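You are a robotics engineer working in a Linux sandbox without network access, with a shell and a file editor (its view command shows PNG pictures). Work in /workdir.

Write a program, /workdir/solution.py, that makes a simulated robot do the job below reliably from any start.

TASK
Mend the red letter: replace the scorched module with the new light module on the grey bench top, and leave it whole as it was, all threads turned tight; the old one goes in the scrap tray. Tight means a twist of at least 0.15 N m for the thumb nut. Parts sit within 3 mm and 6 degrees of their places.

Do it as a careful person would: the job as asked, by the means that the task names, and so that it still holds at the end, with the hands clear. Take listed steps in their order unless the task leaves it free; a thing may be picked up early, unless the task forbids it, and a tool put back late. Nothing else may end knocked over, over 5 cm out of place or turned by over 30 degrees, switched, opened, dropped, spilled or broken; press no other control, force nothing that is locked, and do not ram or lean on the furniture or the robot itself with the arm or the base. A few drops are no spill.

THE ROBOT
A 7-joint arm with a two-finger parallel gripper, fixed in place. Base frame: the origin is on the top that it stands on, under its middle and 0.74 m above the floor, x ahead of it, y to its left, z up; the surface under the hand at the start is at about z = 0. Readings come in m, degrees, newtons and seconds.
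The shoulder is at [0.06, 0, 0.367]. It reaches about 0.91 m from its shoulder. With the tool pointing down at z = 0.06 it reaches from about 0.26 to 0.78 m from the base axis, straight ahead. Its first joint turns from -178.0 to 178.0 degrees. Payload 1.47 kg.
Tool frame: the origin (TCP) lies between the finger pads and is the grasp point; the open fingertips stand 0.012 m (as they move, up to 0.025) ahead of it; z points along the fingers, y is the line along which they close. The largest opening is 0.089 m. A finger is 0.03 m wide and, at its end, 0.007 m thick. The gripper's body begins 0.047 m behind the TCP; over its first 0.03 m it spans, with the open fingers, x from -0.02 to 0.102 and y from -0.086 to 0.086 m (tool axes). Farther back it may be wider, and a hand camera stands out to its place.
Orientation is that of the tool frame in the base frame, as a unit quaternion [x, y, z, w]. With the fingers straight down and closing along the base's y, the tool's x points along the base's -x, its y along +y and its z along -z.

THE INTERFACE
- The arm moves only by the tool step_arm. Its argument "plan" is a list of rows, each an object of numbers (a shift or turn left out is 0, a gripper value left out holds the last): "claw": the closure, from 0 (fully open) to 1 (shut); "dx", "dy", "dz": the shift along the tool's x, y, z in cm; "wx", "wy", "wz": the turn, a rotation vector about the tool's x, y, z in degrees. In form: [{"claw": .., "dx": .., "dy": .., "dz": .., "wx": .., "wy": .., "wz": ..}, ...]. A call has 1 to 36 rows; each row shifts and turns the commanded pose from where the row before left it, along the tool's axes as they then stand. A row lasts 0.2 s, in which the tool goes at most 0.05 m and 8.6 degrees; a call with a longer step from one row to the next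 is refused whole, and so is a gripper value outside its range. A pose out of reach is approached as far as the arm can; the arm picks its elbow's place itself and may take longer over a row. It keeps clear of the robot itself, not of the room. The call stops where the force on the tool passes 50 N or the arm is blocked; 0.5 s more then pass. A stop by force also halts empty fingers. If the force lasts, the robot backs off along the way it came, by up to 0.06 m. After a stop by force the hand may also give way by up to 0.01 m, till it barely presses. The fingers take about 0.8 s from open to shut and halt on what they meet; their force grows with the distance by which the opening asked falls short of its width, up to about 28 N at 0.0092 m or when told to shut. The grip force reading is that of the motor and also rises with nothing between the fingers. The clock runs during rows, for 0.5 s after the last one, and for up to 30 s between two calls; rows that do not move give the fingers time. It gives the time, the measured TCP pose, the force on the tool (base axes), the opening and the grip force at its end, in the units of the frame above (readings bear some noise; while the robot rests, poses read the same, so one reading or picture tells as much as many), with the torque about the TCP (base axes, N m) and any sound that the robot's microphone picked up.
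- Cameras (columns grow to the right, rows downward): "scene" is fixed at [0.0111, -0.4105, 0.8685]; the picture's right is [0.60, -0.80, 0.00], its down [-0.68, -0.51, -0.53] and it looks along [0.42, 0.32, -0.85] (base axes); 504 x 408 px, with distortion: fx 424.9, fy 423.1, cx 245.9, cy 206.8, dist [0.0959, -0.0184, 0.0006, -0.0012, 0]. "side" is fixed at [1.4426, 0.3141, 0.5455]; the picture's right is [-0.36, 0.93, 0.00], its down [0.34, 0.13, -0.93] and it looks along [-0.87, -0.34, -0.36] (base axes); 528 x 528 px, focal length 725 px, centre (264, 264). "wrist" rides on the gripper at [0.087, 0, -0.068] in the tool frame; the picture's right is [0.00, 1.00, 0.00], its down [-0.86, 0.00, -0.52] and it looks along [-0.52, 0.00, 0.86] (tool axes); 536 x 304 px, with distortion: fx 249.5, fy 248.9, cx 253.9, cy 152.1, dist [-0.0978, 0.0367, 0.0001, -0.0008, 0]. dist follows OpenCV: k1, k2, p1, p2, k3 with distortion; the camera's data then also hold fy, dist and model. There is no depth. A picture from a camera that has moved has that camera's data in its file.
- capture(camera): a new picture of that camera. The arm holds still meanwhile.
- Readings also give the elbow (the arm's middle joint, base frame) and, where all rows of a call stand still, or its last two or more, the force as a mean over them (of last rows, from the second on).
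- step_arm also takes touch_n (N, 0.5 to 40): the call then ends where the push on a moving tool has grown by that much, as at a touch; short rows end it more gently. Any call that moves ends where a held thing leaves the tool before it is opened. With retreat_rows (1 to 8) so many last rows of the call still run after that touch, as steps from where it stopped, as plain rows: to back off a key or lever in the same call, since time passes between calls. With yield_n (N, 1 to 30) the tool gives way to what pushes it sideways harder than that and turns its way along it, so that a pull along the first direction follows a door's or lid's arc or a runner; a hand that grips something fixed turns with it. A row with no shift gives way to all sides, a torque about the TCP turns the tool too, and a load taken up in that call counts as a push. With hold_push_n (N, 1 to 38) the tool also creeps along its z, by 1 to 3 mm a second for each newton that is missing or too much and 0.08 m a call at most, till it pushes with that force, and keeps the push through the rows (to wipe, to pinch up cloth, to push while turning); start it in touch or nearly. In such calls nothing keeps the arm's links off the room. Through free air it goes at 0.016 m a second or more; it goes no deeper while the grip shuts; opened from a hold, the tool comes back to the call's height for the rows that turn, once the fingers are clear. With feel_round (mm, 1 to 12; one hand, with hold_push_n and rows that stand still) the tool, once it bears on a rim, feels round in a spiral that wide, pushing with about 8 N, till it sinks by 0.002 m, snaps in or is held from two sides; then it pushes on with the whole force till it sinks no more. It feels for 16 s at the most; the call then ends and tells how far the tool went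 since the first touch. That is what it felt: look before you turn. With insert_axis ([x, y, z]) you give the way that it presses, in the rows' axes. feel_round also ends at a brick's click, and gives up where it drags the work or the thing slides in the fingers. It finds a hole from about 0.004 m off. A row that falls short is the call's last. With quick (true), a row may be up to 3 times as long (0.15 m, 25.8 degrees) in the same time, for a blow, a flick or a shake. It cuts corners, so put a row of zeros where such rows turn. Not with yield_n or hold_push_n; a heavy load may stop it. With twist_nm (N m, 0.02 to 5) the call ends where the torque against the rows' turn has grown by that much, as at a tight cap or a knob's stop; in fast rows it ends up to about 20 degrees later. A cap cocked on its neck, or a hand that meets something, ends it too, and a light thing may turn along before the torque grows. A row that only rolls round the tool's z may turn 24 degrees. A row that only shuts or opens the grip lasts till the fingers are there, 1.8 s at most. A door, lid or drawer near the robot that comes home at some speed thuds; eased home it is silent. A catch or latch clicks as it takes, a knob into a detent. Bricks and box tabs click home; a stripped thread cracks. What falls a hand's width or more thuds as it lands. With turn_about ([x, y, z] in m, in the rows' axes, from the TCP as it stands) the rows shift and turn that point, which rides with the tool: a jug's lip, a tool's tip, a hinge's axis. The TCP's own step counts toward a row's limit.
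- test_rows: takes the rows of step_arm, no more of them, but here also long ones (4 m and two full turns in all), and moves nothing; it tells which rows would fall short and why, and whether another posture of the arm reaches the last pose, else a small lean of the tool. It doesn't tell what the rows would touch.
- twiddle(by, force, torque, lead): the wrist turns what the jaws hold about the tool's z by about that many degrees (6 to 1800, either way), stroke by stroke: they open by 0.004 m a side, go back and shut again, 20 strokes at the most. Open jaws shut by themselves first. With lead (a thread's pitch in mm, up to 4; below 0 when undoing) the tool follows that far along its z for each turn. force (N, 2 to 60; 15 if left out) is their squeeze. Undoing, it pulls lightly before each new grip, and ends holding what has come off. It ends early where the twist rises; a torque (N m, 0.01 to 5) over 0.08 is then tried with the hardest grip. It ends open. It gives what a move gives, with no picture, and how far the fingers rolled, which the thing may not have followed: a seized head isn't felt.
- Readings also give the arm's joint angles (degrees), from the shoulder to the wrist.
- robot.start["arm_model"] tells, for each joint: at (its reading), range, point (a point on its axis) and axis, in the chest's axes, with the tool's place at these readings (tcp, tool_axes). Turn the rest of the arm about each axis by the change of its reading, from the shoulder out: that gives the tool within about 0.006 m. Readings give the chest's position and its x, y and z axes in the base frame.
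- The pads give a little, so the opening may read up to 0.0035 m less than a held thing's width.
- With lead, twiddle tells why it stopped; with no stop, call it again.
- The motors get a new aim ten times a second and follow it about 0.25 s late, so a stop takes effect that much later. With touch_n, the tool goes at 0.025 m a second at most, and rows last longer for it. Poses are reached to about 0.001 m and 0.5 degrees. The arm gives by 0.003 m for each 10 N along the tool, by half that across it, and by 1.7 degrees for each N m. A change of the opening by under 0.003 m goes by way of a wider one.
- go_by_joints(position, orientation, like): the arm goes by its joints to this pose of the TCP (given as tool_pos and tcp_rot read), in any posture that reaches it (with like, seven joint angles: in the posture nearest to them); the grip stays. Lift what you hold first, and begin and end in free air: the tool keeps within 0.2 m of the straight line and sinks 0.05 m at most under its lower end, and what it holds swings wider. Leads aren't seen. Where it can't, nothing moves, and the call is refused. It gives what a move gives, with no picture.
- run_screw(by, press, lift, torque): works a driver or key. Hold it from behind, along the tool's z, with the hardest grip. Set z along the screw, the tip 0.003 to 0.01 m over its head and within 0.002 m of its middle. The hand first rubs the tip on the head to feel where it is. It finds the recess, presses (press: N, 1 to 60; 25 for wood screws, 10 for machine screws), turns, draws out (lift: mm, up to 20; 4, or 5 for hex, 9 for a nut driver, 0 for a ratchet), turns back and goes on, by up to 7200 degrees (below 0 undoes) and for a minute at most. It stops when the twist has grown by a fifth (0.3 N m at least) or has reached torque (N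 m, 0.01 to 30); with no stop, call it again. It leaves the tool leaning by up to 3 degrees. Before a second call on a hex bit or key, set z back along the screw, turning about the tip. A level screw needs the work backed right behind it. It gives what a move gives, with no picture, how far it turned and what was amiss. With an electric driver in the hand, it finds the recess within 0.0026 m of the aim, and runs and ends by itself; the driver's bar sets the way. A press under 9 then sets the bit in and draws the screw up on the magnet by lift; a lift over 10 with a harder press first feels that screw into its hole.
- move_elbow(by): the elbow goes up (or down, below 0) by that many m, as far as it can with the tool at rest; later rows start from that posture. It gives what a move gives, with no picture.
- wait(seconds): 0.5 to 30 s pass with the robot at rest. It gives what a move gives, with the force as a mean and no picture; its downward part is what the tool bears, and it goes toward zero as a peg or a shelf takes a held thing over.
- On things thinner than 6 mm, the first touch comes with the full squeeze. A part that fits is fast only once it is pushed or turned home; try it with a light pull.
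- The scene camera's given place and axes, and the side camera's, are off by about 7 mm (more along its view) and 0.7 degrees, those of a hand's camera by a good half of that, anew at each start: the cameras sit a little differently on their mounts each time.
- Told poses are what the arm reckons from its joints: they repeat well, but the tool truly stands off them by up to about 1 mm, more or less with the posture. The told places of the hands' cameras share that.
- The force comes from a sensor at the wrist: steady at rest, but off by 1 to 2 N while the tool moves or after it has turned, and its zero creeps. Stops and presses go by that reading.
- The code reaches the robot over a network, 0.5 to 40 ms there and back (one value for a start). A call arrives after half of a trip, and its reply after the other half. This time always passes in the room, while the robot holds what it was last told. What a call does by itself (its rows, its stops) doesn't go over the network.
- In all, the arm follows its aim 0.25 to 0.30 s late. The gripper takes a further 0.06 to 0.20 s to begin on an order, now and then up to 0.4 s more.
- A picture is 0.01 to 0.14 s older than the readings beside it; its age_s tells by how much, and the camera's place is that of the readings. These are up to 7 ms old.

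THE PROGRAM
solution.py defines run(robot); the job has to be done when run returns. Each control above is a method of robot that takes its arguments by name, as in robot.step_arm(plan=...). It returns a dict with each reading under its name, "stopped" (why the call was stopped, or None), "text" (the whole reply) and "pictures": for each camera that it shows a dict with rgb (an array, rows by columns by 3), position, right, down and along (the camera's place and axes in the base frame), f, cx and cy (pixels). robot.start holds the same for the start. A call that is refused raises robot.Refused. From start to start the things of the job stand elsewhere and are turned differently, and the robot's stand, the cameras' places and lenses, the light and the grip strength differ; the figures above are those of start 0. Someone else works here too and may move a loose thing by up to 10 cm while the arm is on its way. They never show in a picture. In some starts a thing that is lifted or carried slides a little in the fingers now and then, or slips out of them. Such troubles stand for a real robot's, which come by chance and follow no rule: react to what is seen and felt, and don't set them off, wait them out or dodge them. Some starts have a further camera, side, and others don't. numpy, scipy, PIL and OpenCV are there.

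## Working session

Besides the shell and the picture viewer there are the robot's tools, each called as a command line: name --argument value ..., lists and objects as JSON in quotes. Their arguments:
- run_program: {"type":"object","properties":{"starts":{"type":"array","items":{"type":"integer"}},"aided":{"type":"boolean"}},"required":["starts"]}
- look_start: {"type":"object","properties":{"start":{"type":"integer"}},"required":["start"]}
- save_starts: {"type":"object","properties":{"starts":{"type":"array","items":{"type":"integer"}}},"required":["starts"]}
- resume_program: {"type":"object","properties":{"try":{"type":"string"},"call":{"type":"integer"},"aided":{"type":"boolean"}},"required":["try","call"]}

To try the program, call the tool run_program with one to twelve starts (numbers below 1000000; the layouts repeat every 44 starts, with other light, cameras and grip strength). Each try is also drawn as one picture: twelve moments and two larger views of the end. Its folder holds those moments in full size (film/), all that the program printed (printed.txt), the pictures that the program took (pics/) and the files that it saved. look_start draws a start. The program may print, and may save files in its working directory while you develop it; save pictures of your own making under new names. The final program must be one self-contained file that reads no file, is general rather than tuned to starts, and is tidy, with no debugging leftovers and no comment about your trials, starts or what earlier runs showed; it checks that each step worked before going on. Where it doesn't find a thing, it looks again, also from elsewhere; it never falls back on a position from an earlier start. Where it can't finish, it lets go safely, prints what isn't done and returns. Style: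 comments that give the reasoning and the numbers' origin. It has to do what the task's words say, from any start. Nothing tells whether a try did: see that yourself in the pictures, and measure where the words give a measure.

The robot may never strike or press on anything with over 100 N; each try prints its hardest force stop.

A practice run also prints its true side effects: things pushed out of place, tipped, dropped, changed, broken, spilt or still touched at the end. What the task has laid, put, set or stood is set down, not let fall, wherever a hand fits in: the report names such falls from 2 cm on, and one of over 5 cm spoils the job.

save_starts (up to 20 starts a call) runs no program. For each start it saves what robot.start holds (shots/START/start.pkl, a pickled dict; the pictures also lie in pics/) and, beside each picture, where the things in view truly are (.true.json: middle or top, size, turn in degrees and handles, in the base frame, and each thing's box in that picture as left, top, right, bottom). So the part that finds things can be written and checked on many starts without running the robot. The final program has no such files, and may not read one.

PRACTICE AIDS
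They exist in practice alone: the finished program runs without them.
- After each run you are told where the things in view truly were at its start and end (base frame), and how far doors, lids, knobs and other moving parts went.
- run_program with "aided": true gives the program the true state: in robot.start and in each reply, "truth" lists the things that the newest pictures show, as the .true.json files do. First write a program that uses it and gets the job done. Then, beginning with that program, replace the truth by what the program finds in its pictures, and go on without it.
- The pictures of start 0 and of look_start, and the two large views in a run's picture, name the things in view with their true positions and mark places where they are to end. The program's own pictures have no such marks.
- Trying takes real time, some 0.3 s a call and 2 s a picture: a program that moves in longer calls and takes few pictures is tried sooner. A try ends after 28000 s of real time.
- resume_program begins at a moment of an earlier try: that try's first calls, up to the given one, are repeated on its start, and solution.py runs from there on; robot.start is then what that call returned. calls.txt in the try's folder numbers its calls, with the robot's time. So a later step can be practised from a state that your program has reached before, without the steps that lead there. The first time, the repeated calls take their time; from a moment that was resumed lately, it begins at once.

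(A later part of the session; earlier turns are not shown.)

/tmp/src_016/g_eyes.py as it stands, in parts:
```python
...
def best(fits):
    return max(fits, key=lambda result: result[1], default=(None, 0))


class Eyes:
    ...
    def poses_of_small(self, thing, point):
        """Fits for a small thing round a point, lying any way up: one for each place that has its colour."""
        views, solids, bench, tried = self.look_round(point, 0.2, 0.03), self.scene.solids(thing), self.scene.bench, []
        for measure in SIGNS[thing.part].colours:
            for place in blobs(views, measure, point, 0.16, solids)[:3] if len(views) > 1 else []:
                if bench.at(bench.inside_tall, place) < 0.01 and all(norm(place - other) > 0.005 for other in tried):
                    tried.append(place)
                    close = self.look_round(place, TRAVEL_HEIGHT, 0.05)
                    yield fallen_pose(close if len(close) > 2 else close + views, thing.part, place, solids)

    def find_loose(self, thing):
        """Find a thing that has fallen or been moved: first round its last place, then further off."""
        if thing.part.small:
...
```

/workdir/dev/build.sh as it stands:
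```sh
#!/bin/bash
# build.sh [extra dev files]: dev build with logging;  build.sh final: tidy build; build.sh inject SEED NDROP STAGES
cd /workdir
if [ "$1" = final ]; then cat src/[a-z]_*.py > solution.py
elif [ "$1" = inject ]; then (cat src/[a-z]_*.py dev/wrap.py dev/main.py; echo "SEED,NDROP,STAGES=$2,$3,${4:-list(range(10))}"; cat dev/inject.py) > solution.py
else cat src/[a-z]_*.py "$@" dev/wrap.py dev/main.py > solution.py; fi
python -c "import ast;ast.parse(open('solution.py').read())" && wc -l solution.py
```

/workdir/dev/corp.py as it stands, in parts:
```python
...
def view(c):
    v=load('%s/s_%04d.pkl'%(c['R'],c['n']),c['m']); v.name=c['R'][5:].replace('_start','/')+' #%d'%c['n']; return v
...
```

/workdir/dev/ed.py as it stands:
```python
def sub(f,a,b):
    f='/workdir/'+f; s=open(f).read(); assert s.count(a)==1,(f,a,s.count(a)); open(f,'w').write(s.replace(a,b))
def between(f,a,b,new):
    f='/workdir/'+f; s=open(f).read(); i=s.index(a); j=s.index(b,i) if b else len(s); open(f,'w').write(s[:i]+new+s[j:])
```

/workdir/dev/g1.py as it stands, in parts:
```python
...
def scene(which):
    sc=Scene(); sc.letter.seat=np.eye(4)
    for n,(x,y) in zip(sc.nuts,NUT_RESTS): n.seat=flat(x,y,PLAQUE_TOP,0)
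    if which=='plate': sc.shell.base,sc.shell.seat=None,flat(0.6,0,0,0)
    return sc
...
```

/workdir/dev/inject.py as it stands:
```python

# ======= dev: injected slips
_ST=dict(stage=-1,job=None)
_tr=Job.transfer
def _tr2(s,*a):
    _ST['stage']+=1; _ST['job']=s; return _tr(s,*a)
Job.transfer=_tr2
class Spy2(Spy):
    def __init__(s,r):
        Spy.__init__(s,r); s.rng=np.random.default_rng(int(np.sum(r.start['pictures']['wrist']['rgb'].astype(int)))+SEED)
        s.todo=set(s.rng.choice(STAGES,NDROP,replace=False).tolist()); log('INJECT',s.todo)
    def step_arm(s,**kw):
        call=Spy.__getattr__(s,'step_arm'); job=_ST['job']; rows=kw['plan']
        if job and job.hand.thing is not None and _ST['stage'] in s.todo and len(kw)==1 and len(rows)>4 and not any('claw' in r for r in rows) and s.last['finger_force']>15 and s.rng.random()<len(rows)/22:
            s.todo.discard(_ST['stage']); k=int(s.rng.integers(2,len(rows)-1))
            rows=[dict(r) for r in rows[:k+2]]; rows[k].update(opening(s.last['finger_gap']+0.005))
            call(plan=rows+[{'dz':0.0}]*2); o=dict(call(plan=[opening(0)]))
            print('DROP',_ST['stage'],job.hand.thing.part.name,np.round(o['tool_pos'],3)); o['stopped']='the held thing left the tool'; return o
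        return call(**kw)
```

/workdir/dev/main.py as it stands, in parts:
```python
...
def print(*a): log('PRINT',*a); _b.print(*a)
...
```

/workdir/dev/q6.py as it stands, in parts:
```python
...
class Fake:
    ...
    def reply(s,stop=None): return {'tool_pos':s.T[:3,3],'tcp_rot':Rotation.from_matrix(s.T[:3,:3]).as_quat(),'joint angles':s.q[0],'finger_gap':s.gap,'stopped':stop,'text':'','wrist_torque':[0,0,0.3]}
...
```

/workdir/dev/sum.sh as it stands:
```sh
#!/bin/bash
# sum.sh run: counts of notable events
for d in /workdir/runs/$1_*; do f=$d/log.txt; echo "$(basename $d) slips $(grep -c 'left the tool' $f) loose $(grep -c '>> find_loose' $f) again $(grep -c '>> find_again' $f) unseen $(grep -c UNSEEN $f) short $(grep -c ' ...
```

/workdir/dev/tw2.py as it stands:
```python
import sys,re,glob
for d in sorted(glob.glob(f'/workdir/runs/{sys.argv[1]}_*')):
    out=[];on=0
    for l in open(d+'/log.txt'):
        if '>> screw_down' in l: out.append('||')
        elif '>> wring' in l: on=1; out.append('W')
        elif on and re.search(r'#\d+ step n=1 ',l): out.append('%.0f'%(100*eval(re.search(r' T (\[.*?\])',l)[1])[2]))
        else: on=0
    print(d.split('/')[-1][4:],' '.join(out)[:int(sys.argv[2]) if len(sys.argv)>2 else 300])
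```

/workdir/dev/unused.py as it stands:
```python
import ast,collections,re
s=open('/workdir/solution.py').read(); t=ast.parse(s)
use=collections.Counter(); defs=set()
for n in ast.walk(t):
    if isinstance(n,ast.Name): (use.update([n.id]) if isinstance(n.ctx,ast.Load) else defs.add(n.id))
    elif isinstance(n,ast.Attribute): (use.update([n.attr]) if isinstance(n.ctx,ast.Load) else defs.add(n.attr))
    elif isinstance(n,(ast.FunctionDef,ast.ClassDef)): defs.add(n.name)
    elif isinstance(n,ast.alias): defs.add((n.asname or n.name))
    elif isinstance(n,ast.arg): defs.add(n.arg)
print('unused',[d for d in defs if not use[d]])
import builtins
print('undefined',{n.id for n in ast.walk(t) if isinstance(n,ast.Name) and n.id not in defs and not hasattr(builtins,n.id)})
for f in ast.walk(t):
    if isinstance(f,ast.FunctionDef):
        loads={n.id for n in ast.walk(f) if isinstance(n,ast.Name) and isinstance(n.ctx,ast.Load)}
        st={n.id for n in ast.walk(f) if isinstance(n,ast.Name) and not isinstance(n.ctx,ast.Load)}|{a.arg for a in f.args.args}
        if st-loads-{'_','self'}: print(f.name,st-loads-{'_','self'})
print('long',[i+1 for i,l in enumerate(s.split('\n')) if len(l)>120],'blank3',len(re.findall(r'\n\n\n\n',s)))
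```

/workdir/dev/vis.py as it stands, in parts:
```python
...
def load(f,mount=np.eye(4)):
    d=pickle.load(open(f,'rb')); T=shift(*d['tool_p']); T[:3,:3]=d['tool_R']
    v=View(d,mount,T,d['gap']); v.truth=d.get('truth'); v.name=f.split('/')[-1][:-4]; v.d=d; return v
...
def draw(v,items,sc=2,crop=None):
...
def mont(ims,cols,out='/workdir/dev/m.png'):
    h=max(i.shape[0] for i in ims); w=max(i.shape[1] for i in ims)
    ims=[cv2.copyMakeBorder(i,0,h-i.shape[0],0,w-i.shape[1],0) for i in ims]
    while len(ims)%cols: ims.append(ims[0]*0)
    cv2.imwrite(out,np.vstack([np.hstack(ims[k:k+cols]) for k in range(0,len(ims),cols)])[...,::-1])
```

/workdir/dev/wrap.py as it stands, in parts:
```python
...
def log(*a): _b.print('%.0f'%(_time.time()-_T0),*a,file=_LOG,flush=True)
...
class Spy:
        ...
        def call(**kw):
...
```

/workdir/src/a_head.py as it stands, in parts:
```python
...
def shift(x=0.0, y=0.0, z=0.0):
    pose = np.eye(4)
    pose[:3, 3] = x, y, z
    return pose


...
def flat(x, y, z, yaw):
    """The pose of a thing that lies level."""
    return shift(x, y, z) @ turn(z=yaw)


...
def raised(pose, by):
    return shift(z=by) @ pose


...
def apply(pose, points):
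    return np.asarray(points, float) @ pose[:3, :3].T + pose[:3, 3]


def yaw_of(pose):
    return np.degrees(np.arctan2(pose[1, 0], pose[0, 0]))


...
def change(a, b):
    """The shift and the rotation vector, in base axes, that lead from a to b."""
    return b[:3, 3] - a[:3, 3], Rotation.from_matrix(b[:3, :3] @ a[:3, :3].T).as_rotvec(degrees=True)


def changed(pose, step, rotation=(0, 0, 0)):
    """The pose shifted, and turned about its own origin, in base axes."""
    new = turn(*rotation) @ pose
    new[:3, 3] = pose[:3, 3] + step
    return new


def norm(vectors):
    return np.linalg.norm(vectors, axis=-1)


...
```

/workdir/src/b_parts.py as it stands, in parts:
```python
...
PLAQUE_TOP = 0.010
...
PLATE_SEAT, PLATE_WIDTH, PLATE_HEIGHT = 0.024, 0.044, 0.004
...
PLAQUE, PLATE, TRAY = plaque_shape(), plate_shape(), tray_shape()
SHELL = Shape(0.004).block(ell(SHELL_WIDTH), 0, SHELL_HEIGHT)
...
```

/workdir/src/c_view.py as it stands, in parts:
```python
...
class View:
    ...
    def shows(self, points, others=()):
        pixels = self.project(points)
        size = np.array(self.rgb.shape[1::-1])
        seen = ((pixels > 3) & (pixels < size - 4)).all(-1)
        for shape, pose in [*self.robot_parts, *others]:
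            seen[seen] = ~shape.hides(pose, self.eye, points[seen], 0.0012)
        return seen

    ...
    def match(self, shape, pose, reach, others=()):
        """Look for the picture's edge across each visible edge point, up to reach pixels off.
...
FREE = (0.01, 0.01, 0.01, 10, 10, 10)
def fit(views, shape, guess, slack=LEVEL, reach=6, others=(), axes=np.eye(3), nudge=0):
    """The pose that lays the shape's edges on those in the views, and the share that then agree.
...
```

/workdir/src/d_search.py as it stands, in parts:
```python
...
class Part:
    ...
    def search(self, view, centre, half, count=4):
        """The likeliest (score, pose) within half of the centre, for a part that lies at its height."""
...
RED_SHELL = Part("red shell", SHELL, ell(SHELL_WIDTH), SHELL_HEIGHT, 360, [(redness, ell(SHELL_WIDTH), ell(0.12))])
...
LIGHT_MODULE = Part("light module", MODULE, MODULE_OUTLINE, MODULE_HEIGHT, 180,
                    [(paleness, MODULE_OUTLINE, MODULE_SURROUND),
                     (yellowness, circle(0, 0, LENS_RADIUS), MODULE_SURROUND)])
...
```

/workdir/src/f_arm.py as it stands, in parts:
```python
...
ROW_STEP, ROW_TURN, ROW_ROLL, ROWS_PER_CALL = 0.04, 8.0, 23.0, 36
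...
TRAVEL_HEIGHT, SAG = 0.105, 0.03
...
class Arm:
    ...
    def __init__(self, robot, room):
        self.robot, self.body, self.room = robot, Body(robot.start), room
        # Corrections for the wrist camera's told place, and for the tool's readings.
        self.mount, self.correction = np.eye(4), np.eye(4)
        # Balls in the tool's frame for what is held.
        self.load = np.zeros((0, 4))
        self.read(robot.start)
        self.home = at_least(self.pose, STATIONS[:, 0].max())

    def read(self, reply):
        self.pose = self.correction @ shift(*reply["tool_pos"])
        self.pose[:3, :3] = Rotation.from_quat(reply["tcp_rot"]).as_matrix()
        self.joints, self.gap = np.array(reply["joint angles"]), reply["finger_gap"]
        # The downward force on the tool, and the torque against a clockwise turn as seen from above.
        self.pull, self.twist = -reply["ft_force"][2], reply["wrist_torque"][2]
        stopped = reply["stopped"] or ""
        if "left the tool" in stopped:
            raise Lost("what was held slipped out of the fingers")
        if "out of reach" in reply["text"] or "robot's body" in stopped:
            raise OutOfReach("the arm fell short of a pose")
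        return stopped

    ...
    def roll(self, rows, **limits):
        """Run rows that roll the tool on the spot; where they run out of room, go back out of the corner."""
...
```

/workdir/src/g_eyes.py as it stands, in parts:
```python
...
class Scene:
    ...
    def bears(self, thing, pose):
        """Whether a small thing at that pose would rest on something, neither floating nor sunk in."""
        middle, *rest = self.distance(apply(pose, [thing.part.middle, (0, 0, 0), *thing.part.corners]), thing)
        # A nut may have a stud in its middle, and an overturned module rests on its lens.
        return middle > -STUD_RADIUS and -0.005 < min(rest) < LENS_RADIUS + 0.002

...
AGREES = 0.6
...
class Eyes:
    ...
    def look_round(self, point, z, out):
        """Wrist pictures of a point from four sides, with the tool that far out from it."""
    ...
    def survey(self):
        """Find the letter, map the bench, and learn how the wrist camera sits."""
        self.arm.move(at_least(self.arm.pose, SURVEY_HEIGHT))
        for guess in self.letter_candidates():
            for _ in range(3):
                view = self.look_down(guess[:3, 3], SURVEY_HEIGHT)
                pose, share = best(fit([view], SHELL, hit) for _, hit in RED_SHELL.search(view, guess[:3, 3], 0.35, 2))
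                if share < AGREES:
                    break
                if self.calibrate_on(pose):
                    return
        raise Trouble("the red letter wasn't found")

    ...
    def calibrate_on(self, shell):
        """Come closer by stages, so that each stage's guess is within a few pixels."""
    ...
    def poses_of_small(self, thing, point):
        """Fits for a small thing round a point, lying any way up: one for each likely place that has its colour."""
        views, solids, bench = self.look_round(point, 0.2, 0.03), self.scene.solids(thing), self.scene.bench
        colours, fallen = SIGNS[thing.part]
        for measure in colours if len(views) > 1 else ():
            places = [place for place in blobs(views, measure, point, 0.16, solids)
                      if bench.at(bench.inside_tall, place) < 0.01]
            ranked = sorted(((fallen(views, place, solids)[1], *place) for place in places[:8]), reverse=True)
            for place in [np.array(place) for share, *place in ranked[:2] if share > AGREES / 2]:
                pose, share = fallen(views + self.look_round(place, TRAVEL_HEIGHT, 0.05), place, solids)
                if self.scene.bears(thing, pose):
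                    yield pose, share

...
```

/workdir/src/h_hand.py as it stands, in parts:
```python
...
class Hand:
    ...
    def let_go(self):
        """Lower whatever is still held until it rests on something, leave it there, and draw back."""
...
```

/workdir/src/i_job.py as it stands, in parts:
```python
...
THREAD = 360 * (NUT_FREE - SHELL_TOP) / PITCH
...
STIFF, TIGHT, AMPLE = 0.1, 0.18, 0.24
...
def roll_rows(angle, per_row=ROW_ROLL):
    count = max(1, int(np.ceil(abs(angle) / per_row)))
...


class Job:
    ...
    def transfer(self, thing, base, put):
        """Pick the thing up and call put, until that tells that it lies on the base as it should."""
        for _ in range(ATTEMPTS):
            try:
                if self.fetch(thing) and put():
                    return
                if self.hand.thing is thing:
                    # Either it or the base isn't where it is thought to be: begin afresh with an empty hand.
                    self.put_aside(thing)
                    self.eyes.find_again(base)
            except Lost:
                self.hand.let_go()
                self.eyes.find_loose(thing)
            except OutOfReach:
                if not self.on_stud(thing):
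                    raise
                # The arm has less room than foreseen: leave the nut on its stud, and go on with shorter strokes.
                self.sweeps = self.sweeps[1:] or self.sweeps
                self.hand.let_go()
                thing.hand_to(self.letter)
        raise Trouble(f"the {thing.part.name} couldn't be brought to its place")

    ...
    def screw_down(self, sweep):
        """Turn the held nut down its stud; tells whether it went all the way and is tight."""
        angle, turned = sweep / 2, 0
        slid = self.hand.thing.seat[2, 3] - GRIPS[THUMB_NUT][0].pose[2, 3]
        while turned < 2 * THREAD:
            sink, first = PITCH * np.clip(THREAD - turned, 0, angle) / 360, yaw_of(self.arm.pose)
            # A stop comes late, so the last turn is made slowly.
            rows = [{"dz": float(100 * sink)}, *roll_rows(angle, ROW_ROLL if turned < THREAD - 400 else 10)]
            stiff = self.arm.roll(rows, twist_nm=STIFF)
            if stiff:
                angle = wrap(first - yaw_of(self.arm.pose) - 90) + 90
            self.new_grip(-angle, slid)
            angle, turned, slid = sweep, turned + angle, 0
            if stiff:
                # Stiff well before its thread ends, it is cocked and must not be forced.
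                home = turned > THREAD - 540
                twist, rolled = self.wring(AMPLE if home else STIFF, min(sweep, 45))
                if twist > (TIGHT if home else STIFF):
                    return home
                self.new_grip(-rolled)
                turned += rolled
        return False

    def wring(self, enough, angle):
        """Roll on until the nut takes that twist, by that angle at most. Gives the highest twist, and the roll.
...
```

```bash
cd /workdir && python - <<'EOF'
import glob,re,collections
D=collections.defaultdict(list)
for f in sorted(glob.glob('/workdir/runs/0[23]*/log.txt')):
    L=open(f).read().split('\n')
    for i,l in enumerate(L):
        if 'FOUND' in l:
            n=re.search(r'FOUND (.*?) \(',l)[1]
            if 'fallen' in L[i-1]: D[n].append((float(L[i-1].split()[-1]),L[i-1].split()[2],f[14:-8]))
            else: D[n].append((max(float(x.split()[-1]) for x in L[i-12:i] if 'fit' in x),'',f[14:-8]))
for n,v in D.items(): v.sort(); print(n,len(v),v[:5],[x[0] for x in v[5:14]])
EOF
```

```text
light module 27 [(0.62, '5', '033_start424'), (0.66, '7', '028_start292'), (0.72, '8', '030_start352'), (0.76, '7', '025_start143'), (0.76, '8', '025_start72')] [0.76, 0.76, 0.77, 0.78, 0.8, 0.8, 0.8, 0.81, 0.82]
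red shell 18 [(0.89, '', '032_start357'), (0.89, '', '032_start385'), (0.92, '', '022_start72'), (0.93, '', '028_start295'), (0.93, '', '032_start363')] [0.95, 0.96, 0.97, 0.97, 0.98, 0.98, 0.98, 0.99, 1.0]
reflector plate 33 [(0.9, '', '031_start382'), (0.91, '', '032_start352'), (0.92, '', '032_start377'), (0.92, '', '032_start377'), (0.93, '', '022_start105')] [0.94, 0.95, 0.96, 0.96, 0.96, 0.96, 0.96, 0.97, 0.98]
scorched module 28 [(0.6, '8', '030_start357'), (0.61, '8', '025_start152'), (0.63, '8', '022_start113'), (0.63, '8', '022_start72'), (0.76, '8', '025_start152')] [0.78, 0.79, 0.81, 0.82, 0.82, 0.84, 0.84, 0.85, 0.86]
thumb nut 23 [(0.8, '8', '026_start244'), (0.87, '8', '022_start41'), (0.89, '8', '025_start72'), (0.89, '8', '031_start370'), (0.9, '8', '025_start152')] [0.91, 0.91, 0.91, 0.91, 0.91, 0.91, 0.92, 0.92, 0.93]
```

```bash
cd /workdir && cat > /tmp/e.py <<'EOF'
exec(open('/workdir/dev/ed.py').read())
sub('src/g_eyes.py',"""                pose, share = fallen(views + self.look_round(place, TRAVEL_HEIGHT, 0.05), place, solids)
                if self.scene.bears(thing, pose):
""","""                close = self.look_round(place, TRAVEL_HEIGHT, 0.05)
                pose, share = fallen(views + close, place, solids)
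                corners = apply(pose, thing.part.corners)
                if self.scene.bears(thing, pose) and any(view.shows(corners).any() for view in close):
""")
sub('src/g_eyes.py',"""                pose, share = best(fit([view], SHELL, hit) for _, hit in RED_SHELL.search(view, guess[:3, 3], 0.35, 2))
                if share < AGREES:
                    break
                if self.calibrate_on(pose):
""","""                # Until the camera's mount is known, the shell may seem tilted and too high or too low.
                pose, share = best(fit([view], SHELL, hit, FREE)
                                   for _, hit in RED_SHELL.search(view, guess[:3, 3], 0.35, 2))
                if share < AGREES:
                    break
                if self.calibrate_on(flat(*pose[:2, 3], PLAQUE_TOP, yaw_of(pose))):
""")
sub('src/f_arm.py',"""        self.load = np.zeros((0, 4))
        self.read(robot.start)
""","""        self.load = np.zeros((0, 4))
        # The tool now, and before the last call.
        self.pose = self.before = None
        self.read(robot.start)
""")
sub('src/f_arm.py',"""        self.pose = self.correction @ shift(*reply["tool_pos"])
""","""        self.before, self.pose = self.pose, self.correction @ shift(*reply["tool_pos"])
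""")
sub('src/i_job.py',"""            except Lost:
                self.hand.let_go()
""","""            except Lost:
                # A slip is noticed up to a second late, by when the tool may have gone on by 0.2.
                back = change(self.arm.pose, self.arm.before)[0]
                thing.pose = changed(thing.pose, back * 0.1 / max(norm(back), 0.2))
                self.hand.let_go()
""")
between('src/i_job.py',"            # A stop comes late, so the last turn","            if stiff:\n                angle = wrap","""            # A stop comes late, so the last turn is made slowly and stops sooner.
            per_row, limit = (ROW_ROLL, 1.5 * STIFF) if turned < THREAD - 400 else (10, STIFF)
            stiff = self.arm.roll([{"dz": float(100 * sink)}, *roll_rows(angle, per_row)], twist_nm=limit)
""")
sub('src/i_job.py',"""                # Stiff well before its thread ends, it is cocked and must not be forced.
                home = turned > THREAD - 540
                twist, rolled = self.wring(AMPLE if home else STIFF, min(sweep, 45))
                if twist > (TIGHT if home else STIFF):
""","""                # Tight well before its thread ends, it is cocked and must not be forced.
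                home = turned > THREAD - 540
                twist, rolled = self.wring(AMPLE if home else TIGHT, min(sweep, 45))
                if twist > TIGHT:
""")
EOF
python /tmp/e.py; cat > dev/g5.py <<'EOF'
__name__='x'
exec(open('/workdir/dev/vis.py').read())
for d,P,fs in (('033_start424',flat(.0073,-.104,0,0.4),[338]),):
    m=pickle.load(open(f'runs/{d}/mount.pkl','rb'))
    print([load(f'runs/{d}/s_{k:04d}.pkl',m).shows(apply(P,LIGHT_MODULE.corners)).sum() for k in fs])
import re
for d in ('028_start292',):
    L=open(f'runs/{d}/log.txt').read().split('\n'); i=[k for k,l in enumerate(L) if 'FOUND light' in l][0]; print(L[i][:80])
    fs=[int(re.search(r'#(\d+)',l)[1]) for l in L[:i] if 'cap wrist' in l][-3:]; m=pickle.load(open(f'runs/{d}/mount.pkl','rb'))
    g=re.search(r'\((\S+) (\S+) (\S+) y(\S+)',L[i]); P=flat(float(g[1])/1e3,float(g[2])/1e3,0,float(g[4]))
    print([load(f'runs/{d}/s_{k:04d}.pkl',m).shows(apply(P,LIGHT_MODULE.corners)).sum() for k in fs])
EOF
python dev/g5.py; for s in 400 409 413; do grep "UNSEEN\|FOUND\|>> find_again" runs/033_start$s/log.txt | cut -c1-150; echo; done
```

```text
[np.int64(0)]
946    FOUND light module (24.4 -141.8 -0.0 y95.9 t0.0) tilt 0 mid [  24.36 -141
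[np.int64(8), np.int64(8), np.int64(0)]
1002    confirm light module (18.2 -304.3 -0.0 y166.9 t0.0) -> (18.2 -304.3 -0.0 y166.9 t0.0) share 0.04 UNSEEN
1002 >> find_again light module(18.2 -304.3 -0.0 y166.9 t0.0)
1048    FOUND light module (64.9 -285.6 0.0 y-11.5 t0.0) tilt 0 mid [  64.94 -285.59    5.5 ]
1159    confirm letter (255.0 -213.4 -0.0 y180.0 t0.0) -> (255.0 -213.4 -0.0 y180.0 t0.0) share 0.25 UNSEEN
1176 >> find_again letter(255.0 -213.4 -0.0 y180.0 t0.0)

822    confirm light module (117.9 -264.8 -0.0 y129.5 t0.0) -> (117.9 -264.8 -0.0 y129.5 t0.0) share 0.06 UNSEEN
822 >> find_again light module(117.9 -264.8 -0.0 y129.5 t0.0)
865    FOUND light module (58.4 -222.7 0.0 y129.0 t0.0) tilt 0 mid [  58.38 -222.72    5.5 ]

975    confirm light module (54.4 -282.3 -0.0 y42.4 t0.0) -> (54.4 -282.3 -0.0 y42.4 t0.0) share 0.09 UNSEEN
975 >> find_again light module(54.4 -282.3 -0.0 y42.4 t0.0)
1018    FOUND light module (63.8 -229.9 -0.0 y43.9 t0.0) tilt 0 mid [  63.77 -229.93    5.5 ]
1154    confirm letter (207.0 -264.9 -0.0 y-179.9 t0.0) -> (207.0 -264.9 -0.0 y-179.9 t0.0) share 0.50 UNSEEN
1180 >> find_again letter(207.0 -264.9 -0.0 y-179.9 t0.0)
```

```bash
cd /workdir && for s in 400 413; do f=runs/033_start$s/log.txt; n=$(grep -n "confirm letter.*UNSEEN" $f | head -1 | cut -d: -f1); sed -n "$((n-22)),$((n))p" $f | grep "plan_\|held\|cap wrist\|>> seat" | cut -c1-130; done; python - <<'EOF'
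import glob,re,numpy as np
r=[]
for f in sorted(glob.glob('/workdir/runs/03*/log.txt')):
    L=open(f).read().split('\n')
    for a,b in zip(L,L[1:]):
        if 'held red shell' in a and 'confirm letter' in b: r.append((float(re.search(r'share (\S+)',b)[1]),f[14:-8]))
print(sorted(r)[:14],len(r))
EOF
```

```text
1138    plan_rows n26 cost 0.11 worst 0.00 opt 0 0.4s
1141 #355 cap wrist
1149 #361 cap wrist
1152 >> seat red shell(455.1 -32.7 40.3 y-179.8 t0.0)
1154    plan_rows n1 cost 0.08 worst 0.00 opt 0 0.1s
1159 #366 cap wrist
1159    held red shell moved [ 0.3 -0.3 -0.5] [-0.3 -0.  -0.1] share 0.96 (255.1 -214.7 89.5 y-179.9 t0.2) true
1126 #361 cap wrist
1135 #368 cap wrist
1138 >> seat red shell(406.7 -124.3 39.3 y180.0 t0.0)
1140    plan_rows n1 cost 0.77 worst 0.29 opt 0 0.1s
1153 #374 cap wrist
1153    held red shell moved [ 0.2 -0.2 -0.2] [-0.1 -0.1  0. ] share 0.99 (206.6 -263.3 89.1 y179.8 t0.3) true
[(0.25, '033_start400'), (0.5, '031_start393'), (0.5, '033_start413'), (0.58, '031_start393'), (0.58, '032_start355'), (0.67, '030_start355'), (0.67, '030_start366'), (0.67, '031_start372'), (0.67, '031_start385'), (0.67, '032_start352'), (0.67, '032_start355'), (0.67, '032_start372'), (0.67, '033_start400'), (0.67, '033_start401')] 51
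```

```bash
cd /workdir && cat > dev/g6.py <<'EOF'
__name__='x'
exec(open('/workdir/dev/vis.py').read())
ims=[]
for d,k,L,S in (('033_start400',366,flat(.255,-.2134,0,180),flat(.2551,-.2147,.0895,-179.9)),('033_start413',374,flat(.207,-.2649,0,-179.9),flat(.2066,-.2633,.0891,179.8))):
    v=load(f'runs/{d}/s_{k:04d}.pkl',pickle.load(open(f'runs/{d}/mount.pkl','rb')))
    ims.append(draw(v,[(PLAQUE,L,[(SHELL,S),(PLATE,raised(L,PLATE_SEAT))])],1)); print(len(v.match(PLAQUE,L,3,[(SHELL,S),(PLATE,raised(L,PLATE_SEAT))])[0]))
mont(ims,2)
EOF
python dev/g6.py
```

```text
24
6
```

View /workdir/dev/m.png

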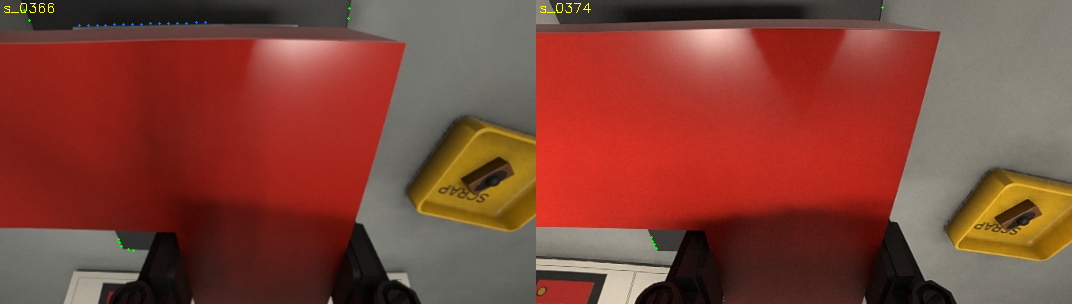

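```bash
cd /workdir && dev/build.sh final && python dev/unused.py && dev/build.sh
```

```text
2194 solution.py
unused ['run', '__init__', '_']
undefined {'trouble', 'further'}
long [] blank3 0
2279 solution.py
```

run_program --starts '[418,424,405,427,434,439,440,441,442,447,451,468]'

```text
start 418: the program ran to its end; ended at 1169 s after 656 calls; force stops 0; side effects: none; picture: runs/034_start418/film.png
truly, at the start (base frame, m): light module middle [0.089, -0.243, 0.008], turned -25.0 degrees; letter shell middle [0.256, -0.165, 0.03], turned 180.0 degrees; thumb nut middle [0.304, -0.247, 0.057], turned 180.0 degrees; thumb nut middle [0.202, -0.091, 0.057], turned 180.0 degrees; scrap tray top [0.508, -0.138, 0.004], turned -173.0 degrees; leaflet middle [0.235, -0.425, 0.133], turned -179.0 degrees; letter plaque middle [0.257, -0.165, 0.03], turned 180.0 degrees; scrap tray middle [0.508, -0.138, 0.013], turned -173.0 degrees
truly, at the end (base frame, m): light module middle [0.301, -0.144, 0.021], turned -90.0 degrees; letter shell middle [0.254, -0.162, 0.03], turned -180.0 degrees; thumb nut middle [0.302, -0.244, 0.057], turned -47.0 degrees; thumb nut middle [0.2, -0.088, 0.057], turned -3.0 degrees; scorched module middle [0.508, -0.137, 0.012], turned -83.0 degrees; scrap tray top [0.508, -0.138, 0.004], turned -173.0 degrees; letter plaque middle [0.255, -0.162, 0.03], turned -180.0 degrees; leaflet middle [0.235, -0.425, 0.133], turned -179.0 degrees; scrap tray middle [0.508, -0.138, 0.013], turned -173.0 degrees
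The letter is mended.

start 424: the program ran to its end; ended at 1020 s after 573 calls; force stops 0; side effects: none; picture: runs/034_start424/film.png
truly, at the start (base frame, m): light module middle [0.014, -0.212, 0.008], turned -85.0 degrees; letter shell middle [0.256, -0.115, 0.03], turned 180.0 degrees; thumb nut middle [0.304, -0.197, 0.057], turned 180.0 degrees; thumb nut middle [0.202, -0.041, 0.057], turned 180.0 degrees; scrap tray top [0.629, -0.023, 0.004], turned 171.0 degrees; scrap tray middle [0.629, -0.023, 0.013], turned 171.0 degrees; letter plaque middle [0.257, -0.115, 0.03], turned 180.0 degrees
truly, at the end (base frame, m): light module middle [0.303, -0.097, 0.021], turned 90.0 degrees; letter shell middle [0.256, -0.114, 0.03], turned -180.0 degrees; thumb nut middle [0.303, -0.197, 0.057], turned 135.0 degrees; thumb nut middle [0.201, -0.041, 0.057], turned 18.0 degrees; scorched module middle [0.63, -0.024, 0.012], turned -69.0 degrees; scrap tray top [0.629, -0.023, 0.004], turned 171.0 degrees; letter plaque middle [0.256, -0.115, 0.03], turned -180.0 degrees; leaflet middle [0.226, -0.361, 0.133], turned 178.0 degrees; scrap tray middle [0.629, -0.023, 0.013], turned 171.0 degrees
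The letter is mended.

start 405: the program ran to its end; ended at 1025 s after 660 calls; force stops 0; side effects: none; picture: runs/034_start405/film.png
truly, at the start (base frame, m): light module middle [0.293, 0.139, 0.008], turned -155.0 degrees; letter shell middle [0.315, 0.356, 0.03], turned -90.0 degrees; thumb nut middle [0.397, 0.404, 0.057], turned -90.0 degrees; thumb nut middle [0.241, 0.302, 0.057], turned -90.0 degrees; scrap tray top [0.292, 0.606, 0.004], turned -112.0 degrees; letter plaque middle [0.315, 0.358, 0.03], turned -90.0 degrees; scrap tray middle [0.292, 0.606, 0.013], turned -112.0 degrees; leaflet middle [0.574, 0.29, 0.133], turned -92.0 degrees
truly, at the end (base frame, m): light module middle [0.295, 0.403, 0.021], turned -179.0 degrees; letter shell middle [0.315, 0.355, 0.03], turned -89.0 degrees; thumb nut middle [0.395, 0.404, 0.057], turned 171.0 degrees; thumb nut middle [0.24, 0.301, 0.057], turned 142.0 degrees; scorched module middle [0.294, 0.605, 0.012], turned -23.0 degrees; scrap tray top [0.292, 0.606, 0.004], turned -112.0 degrees; letter plaque middle [0.314, 0.357, 0.03], turned -89.0 degrees; leaflet middle [0.574, 0.29, 0.133], turned -92.0 degrees; scrap tray middle [0.292, 0.606, 0.013], turned -112.0 degrees
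The letter is mended.

start 427: the program ran to its end; ended at 1275 s after 697 calls; force stops 0; side effects: none; picture: runs/034_start427/film.png
truly, at the start (base frame, m): light module middle [0.002, -0.204, 0.008], turned -10.0 degrees; letter shell middle [0.256, -0.165, 0.03], turned 180.0 degrees; thumb nut middle [0.304, -0.247, 0.057], turned 180.0 degrees; thumb nut middle [0.202, -0.091, 0.057], turned 180.0 degrees; scrap tray top [0.547, 0.006, 0.004], turned -151.0 degrees; leaflet middle [0.256, -0.412, 0.133], turned 178.0 degrees; letter plaque middle [0.257, -0.165, 0.03], turned 180.0 degrees
truly, at the end (base frame, m): light module middle [0.301, -0.148, 0.021], turned -90.0 degrees; letter shell middle [0.253, -0.167, 0.03], turned 180.0 degrees; thumb nut middle [0.301, -0.249, 0.057], turned -44.0 degrees; thumb nut middle [0.199, -0.093, 0.057], turned -92.0 degrees; scorched module middle [0.547, 0.007, 0.012], turned 148.0 degrees; scrap tray top [0.547, 0.006, 0.004], turned -151.0 degrees; letter plaque middle [0.255, -0.167, 0.03], turned 180.0 degrees; leaflet middle [0.256, -0.412, 0.133], turned 178.0 degrees; scrap tray middle [0.547, 0.006, 0.013], turned -151.0 degrees
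The letter is mended.

start 434: the program ran to its end; ended at 1032 s after 567 calls; force stops 0; side effects: none; picture: runs/034_start434/film.png
truly, at the start (base frame, m): light module middle [0.045, -0.177, 0.008], turned -49.0 degrees; letter shell middle [0.256, -0.215, 0.03], turned 180.0 degrees; thumb nut middle [0.304, -0.297, 0.057], turned 180.0 degrees; thumb nut middle [0.202, -0.141, 0.057], turned 180.0 degrees; scrap tray top [0.524, -0.151, 0.004], turned -177.0 degrees; scrap tray middle [0.524, -0.151, 0.013], turned -177.0 degrees; letter plaque middle [0.257, -0.215, 0.03], turned 180.0 degrees; leaflet middle [0.202, -0.465, 0.133], turned -179.0 degrees
truly, at the end (base frame, m): light module middle [0.304, -0.197, 0.021], turned -91.0 degrees; letter shell middle [0.255, -0.215, 0.03], turned 179.0 degrees; thumb nut middle [0.303, -0.298, 0.057], turned 78.0 degrees; thumb nut middle [0.203, -0.14, 0.057], turned 145.0 degrees; scorched module middle [0.524, -0.151, 0.012], turned -86.0 degrees; scrap tray top [0.524, -0.151, 0.004], turned -177.0 degrees; letter plaque middle [0.257, -0.215, 0.03], turned 179.0 degrees; leaflet middle [0.202, -0.465, 0.133], turned -179.0 degrees; scrap tray middle [0.524, -0.151, 0.013], turned -177.0 degrees
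The letter is mended.

start 439: the program ran to its end; ended at 949 s after 536 calls; force stops 0; side effects: none; picture: runs/034_start439/film.png
truly, at the start (base frame, m): light module middle [0.042, -0.153, 0.008], turned -179.0 degrees; letter shell middle [0.206, -0.265, 0.03], turned 180.0 degrees; thumb nut middle [0.254, -0.347, 0.057], turned 180.0 degrees; thumb nut middle [0.152, -0.191, 0.057], turned 180.0 degrees; scrap tray top [0.495, -0.298, 0.004], turned 144.0 degrees; leaflet middle [0.25, -0.514, 0.133], turned 178.0 degrees; letter plaque middle [0.207, -0.265, 0.03], turned 180.0 degrees
truly, at the end (base frame, m): light module middle [0.252, -0.246, 0.021], turned 89.0 degrees; letter shell middle [0.205, -0.264, 0.03], turned 179.0 degrees; thumb nut middle [0.252, -0.345, 0.057], turned 49.0 degrees; thumb nut middle [0.151, -0.188, 0.057], turned -122.0 degrees; scorched module middle [0.497, -0.297, 0.012], turned -128.0 degrees; scrap tray top [0.495, -0.298, 0.004], turned 144.0 degrees; letter plaque middle [0.206, -0.263, 0.03], turned 179.0 degrees; leaflet middle [0.25, -0.514, 0.133], turned 178.0 degrees; scrap tray middle [0.495, -0.298, 0.013], turned 144.0 degrees
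The letter is mended.

start 440: the program ran to its end; ended at 1036 s after 550 calls; force stops 0; side effects: none; picture: runs/034_start440/film.png
truly, at the start (base frame, m): light module middle [0.039, -0.155, 0.008], turned 50.0 degrees; letter shell middle [0.306, -0.165, 0.03], turned 180.0 degrees; thumb nut middle [0.354, -0.247, 0.057], turned 180.0 degrees; thumb nut middle [0.252, -0.091, 0.057], turned 180.0 degrees; scrap tray top [0.66, -0.089, 0.004], turned -144.0 degrees; scrap tray middle [0.66, -0.089, 0.013], turned -144.0 degrees; letter plaque middle [0.307, -0.165, 0.03], turned 180.0 degrees; leaflet middle [0.363, -0.426, 0.133], turned 180.0 degrees
truly, at the end (base frame, m): light module middle [0.352, -0.148, 0.021], turned -89.0 degrees; letter shell middle [0.304, -0.167, 0.03], turned -179.0 degrees; thumb nut middle [0.354, -0.248, 0.057], turned 57.0 degrees; thumb nut middle [0.25, -0.094, 0.057], turned -9.0 degrees; scorched module middle [0.66, -0.089, 0.012], turned 9.0 degrees; scrap tray top [0.66, -0.089, 0.004], turned -144.0 degrees; letter plaque middle [0.306, -0.167, 0.03], turned -179.0 degrees; leaflet middle [0.363, -0.426, 0.133], turned 180.0 degrees; scrap tray middle [0.66, -0.089, 0.013], turned -144.0 degrees
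The letter is mended.

start 441: the program ran to its end; ended at 892 s after 489 calls; force stops 0; side effects: none; picture: runs/034_start441/film.png
truly, at the start (base frame, m): light module middle [0.091, -0.156, 0.008], turned 16.0 degrees; letter shell middle [0.356, -0.115, 0.03], turned 180.0 degrees; thumb nut middle [0.404, -0.197, 0.057], turned 180.0 degrees; thumb nut middle [0.302, -0.041, 0.057], turned 180.0 degrees; scrap tray top [0.632, -0.114, 0.004], turned -174.0 degrees; leaflet middle [0.437, -0.374, 0.133], turned -176.0 degrees; letter plaque middle [0.357, -0.115, 0.03], turned 180.0 degrees
truly, at the end (base frame, m): light module middle [0.404, -0.154, 0.021], turned -90.0 degrees; light module middle [0.401, -0.043, 0.021], turned 180.0 degrees; light module middle [0.346, -0.042, 0.021], turned 180.0 degrees; reflector plate middle [0.357, -0.117, 0.026], turned -180.0 degrees; letter shell middle [0.357, -0.117, 0.03], turned -180.0 degrees; thumb nut middle [0.405, -0.198, 0.057], turned 60.0 degrees; thumb nut middle [0.303, -0.042, 0.057], turned 106.0 degrees; scorched module middle [0.632, -0.116, 0.012], turned -56.0 degrees; scrap tray top [0.632, -0.114, 0.004], turned -174.0 degrees; letter plaque middle [0.358, -0.116, 0.03], turned 180.0 degrees; leaflet middle [0.437, -0.374, 0.133], turned -176.0 degrees; scrap tray middle [0.632, -0.114, 0.013], turned -174.0 degrees
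The letter is mended.

start 442: the program ran to its end; ended at 935 s after 519 calls; force stops 0; side effects: none; picture: runs/034_start442/film.png
truly, at the start (base frame, m): light module middle [0.302, 0.087, 0.008], turned -16.0 degrees; letter shell middle [0.256, -0.165, 0.03], turned 180.0 degrees; thumb nut middle [0.304, -0.247, 0.057], turned 180.0 degrees; thumb nut middle [0.202, -0.091, 0.057], turned 180.0 degrees; scrap tray top [0.474, -0.17, 0.004], turned 162.0 degrees; leaflet middle [0.231, -0.423, 0.133], turned -180.0 degrees; letter plaque middle [0.257, -0.165, 0.03], turned 180.0 degrees; scrap tray middle [0.474, -0.17, 0.013], turned 162.0 degrees
truly, at the end (base frame, m): light module middle [0.3, -0.146, 0.021], turned -90.0 degrees; letter shell middle [0.252, -0.163, 0.03], turned 180.0 degrees; thumb nut middle [0.3, -0.246, 0.057], turned -16.0 degrees; thumb nut middle [0.199, -0.09, 0.057], turned -94.0 degrees; scorched module middle [0.474, -0.17, 0.012], turned -167.0 degrees; scrap tray top [0.475, -0.17, 0.004], turned 162.0 degrees; letter plaque middle [0.254, -0.164, 0.03], turned 180.0 degrees; leaflet middle [0.231, -0.423, 0.133], turned -180.0 degrees; scrap tray middle [0.475, -0.17, 0.013], turned 162.0 degrees
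The letter is mended.

start 447: the program ran to its end; ended at 859 s after 485 calls; force stops 0; side effects: none; picture: runs/034_start447/film.png
truly, at the start (base frame, m): light module middle [0.21, 0.091, 0.008], turned -32.0 degrees; letter shell middle [0.315, 0.356, 0.03], turned -90.0 degrees; thumb nut middle [0.397, 0.404, 0.057], turned -90.0 degrees; thumb nut middle [0.241, 0.302, 0.057], turned -90.0 degrees; scrap tray top [0.137, 0.648, 0.004], turned -60.0 degrees; scrap tray middle [0.137, 0.648, 0.013], turned -60.0 degrees; letter plaque middle [0.315, 0.358, 0.03], turned -90.0 degrees
truly, at the end (base frame, m): light module middle [0.298, 0.402, 0.021], turned 0.0 degrees; letter shell middle [0.317, 0.355, 0.03], turned -90.0 degrees; thumb nut middle [0.399, 0.403, 0.057], turned 165.0 degrees; thumb nut middle [0.243, 0.301, 0.057], turned 151.0 degrees; scorched module middle [0.136, 0.649, 0.012], turned -59.0 degrees; scrap tray top [0.137, 0.648, 0.004], turned -60.0 degrees; letter plaque middle [0.317, 0.356, 0.03], turned -90.0 degrees; leaflet middle [0.585, 0.283, 0.133], turned -92.0 degrees; scrap tray middle [0.137, 0.648, 0.013], turned -60.0 degrees
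The letter is mended.

start 451: the program ran to its end; ended at 778 s after 442 calls; force stops 0; side effects: none; picture: runs/034_start451/film.png
truly, at the start (base frame, m): light module middle [0.058, -0.167, 0.008], turned -7.0 degrees; letter shell middle [0.306, -0.165, 0.03], turned 180.0 degrees; thumb nut middle [0.354, -0.247, 0.057], turned 180.0 degrees; thumb nut middle [0.252, -0.091, 0.057], turned 180.0 degrees; scrap tray top [0.619, -0.055, 0.004], turned -177.0 degrees; letter plaque middle [0.307, -0.165, 0.03], turned 180.0 degrees; leaflet middle [0.274, -0.425, 0.133], turned 174.0 degrees; scrap tray middle [0.619, -0.055, 0.013], turned -177.0 degrees
truly, at the end (base frame, m): light module middle [0.354, -0.146, 0.021], turned -91.0 degrees; letter shell middle [0.306, -0.164, 0.03], turned 180.0 degrees; thumb nut middle [0.353, -0.246, 0.057], turned 78.0 degrees; thumb nut middle [0.252, -0.089, 0.057], turned -12.0 degrees; scorched module middle [0.619, -0.054, 0.012], turned -55.0 degrees; scrap tray top [0.619, -0.055, 0.004], turned -177.0 degrees; letter plaque middle [0.307, -0.164, 0.03], turned 180.0 degrees; leaflet middle [0.274, -0.425, 0.133], turned 174.0 degrees; scrap tray middle [0.619, -0.055, 0.013], turned -177.0 degrees
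The letter is mended.

start 468: the program ran to its end; ended at 1102 s after 593 calls; force stops 0; side effects: none; picture: runs/034_start468/film.png
truly, at the start (base frame, m): light module middle [0.014, -0.212, 0.008], turned -85.0 degrees; letter shell middle [0.256, -0.115, 0.03], turned 180.0 degrees; thumb nut middle [0.304, -0.197, 0.057], turned 180.0 degrees; thumb nut middle [0.202, -0.041, 0.057], turned 180.0 degrees; scrap tray top [0.629, -0.023, 0.004], turned 171.0 degrees; scrap tray middle [0.629, -0.023, 0.013], turned 171.0 degrees; letter plaque middle [0.257, -0.115, 0.03], turned 180.0 degrees
truly, at the end (base frame, m): letter shell middle [0.255, -0.113, 0.03], turned -180.0 degrees; thumb nut middle [0.303, -0.196, 0.057], turned 144.0 degrees; thumb nut middle [0.201, -0.041, 0.057], turned -64.0 degrees; scorched module middle [0.604, 0.001, 0.012], turned -169.0 degrees; scrap tray top [0.629, -0.023, 0.004], turned 171.0 degrees; letter plaque middle [0.256, -0.114, 0.03], turned -180.0 degrees; leaflet middle [0.226, -0.361, 0.133], turned 178.0 degrees; scrap tray middle [0.629, -0.023, 0.013], turned 171.0 degrees
The letter is mended.
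```

```bash
cd /workdir && cat dev/build.sh && dev/sum.sh 034 | cut -c1-220 | head -80
```

```text
#!/bin/bash
# build.sh [extra dev files]: dev build with logging;  build.sh final: tidy build; build.sh inject SEED NDROP STAGES
cd /workdir
if [ "$1" = final ]; then cat src/[a-z]_*.py > solution.py
elif [ "$1" = inject ]; then (cat src/[a-z]_*.py dev/wrap.py dev/main.py; echo "SEED,NDROP,STAGES=$2,$3,${4:-list(range(10))}"; cat dev/inject.py) > solution.py
else cat src/[a-z]_*.py "$@" dev/wrap.py dev/main.py > solution.py; fi
python -c "import ast;ast.parse(open('solution.py').read())" && wc -l solution.py
034_start405 slips 0 loose 1 again 1 unseen 1 short 0 refused 0 fetch 10 insert 5 rub 0 heard  maxF 14
034_start418 slips 3 loose 3 again 1 unseen 1 short 0 refused 0 fetch 14 insert 5 rub 4 heard  maxF 17
034_start424 slips 0 loose 0 again 0 unseen 0 short 0 refused 3 fetch 10 insert 5 rub 1 heard  maxF 8
034_start427 slips 2 loose 4 again 1 unseen 1 short 0 refused 0 fetch 12 insert 5 rub 2 heard  maxF 7
034_start434 slips 0 loose 1 again 0 unseen 1 short 0 refused 1 fetch 10 insert 5 rub 3 heard  maxF 7
034_start439 slips 0 loose 0 again 0 unseen 0 short 0 refused 0 fetch 10 insert 5 rub 1 heard  maxF 18
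034_start440 slips 2 loose 4 again 1 unseen 2 short 0 refused 0 fetch 12 insert 5 rub 2 heard  maxF 7
034_start441 slips 1 loose 1 again 0 unseen 0 short 0 refused 0 fetch 11 insert 5 rub 1 heard  maxF 5
034_start442 slips 0 loose 0 again 0 unseen 0 short 0 refused 0 fetch 10 insert 5 rub 2 heard  maxF 6
034_start447 slips 2 loose 2 again 0 unseen 0 short 0 refused 0 fetch 12 insert 5 rub 2 heard  maxF 4
034_start451 slips 0 loose 0 again 0 unseen 0 short 0 refused 0 fetch 10 insert 5 rub 0 heard  maxF 6
034_start468 slips 1 loose 1 again 0 unseen 0 short 0 refused 1 fetch 11 insert 5 rub 2 heard  maxF 7
```

```bash
cd /workdir && python dev/tw2.py 034 3000 | cut -c1-220 | head -60
```

```text
start405 || W 2 3 3 3 4 5 4 5 6 5 7 7 7 8 7 W 2 4 4 3 3 5 5 4 5 6 6 4 6 7 7 W 3 3 2 4 3 5 4 4 5 7 6 7 8 7 8 W 2 2 2 3 2 4 4 5 4 3 5 7 7 6 6 W 3 1 3 3 3 4 5 5 6 7 5 7 7 7 8 W 3 3 4 4 5 5 6 6 5 6 7 7 8 8 9 W 3 2 4 4 4 4 5 
start418 || W 14 14 19 21 18 18 15 11 6 12 18 28 || W 12 12 15 14 18 24 31
start424 || W 13 13 16 17 14 13 7 18 20 24 27 || W -5 11 14 6 12 11 14 19 19 28
start427 || W 6 10 9 5 11 8 10 14 21 19 30 || W 9 13 13 16 16 25
start434 || W 8 9 11 6 14 12 19 21 26 || W 14 22 24 30
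start439 || W 6 12 8 10 11 16 19 23 25 || W 14 19 24 27
start440 || W 11 11 15 21 22 24 27 || W 12 14 5 13 16 19 21 24 27
start441 || W 14 12 21 17 17 32 || W -1 7 13 11 8 12 -3 10 19 25
start442 || W 9 1 15 13 15 9 8 17 15 19 27 || W 4 12 11 14 17 18 27
start447 || W 7 13 13 10 8 8 16 20 20 17 28 || W 12 11 20 19 20 33
start451 || W 14 18 16 15 7 8 9 20 24 26 || W 6 12 5 8 15 18 19 22 23 28
start468 || W 0 11 15 14 19 20 17 31 || W 18 12 10 12 23 18 28
```

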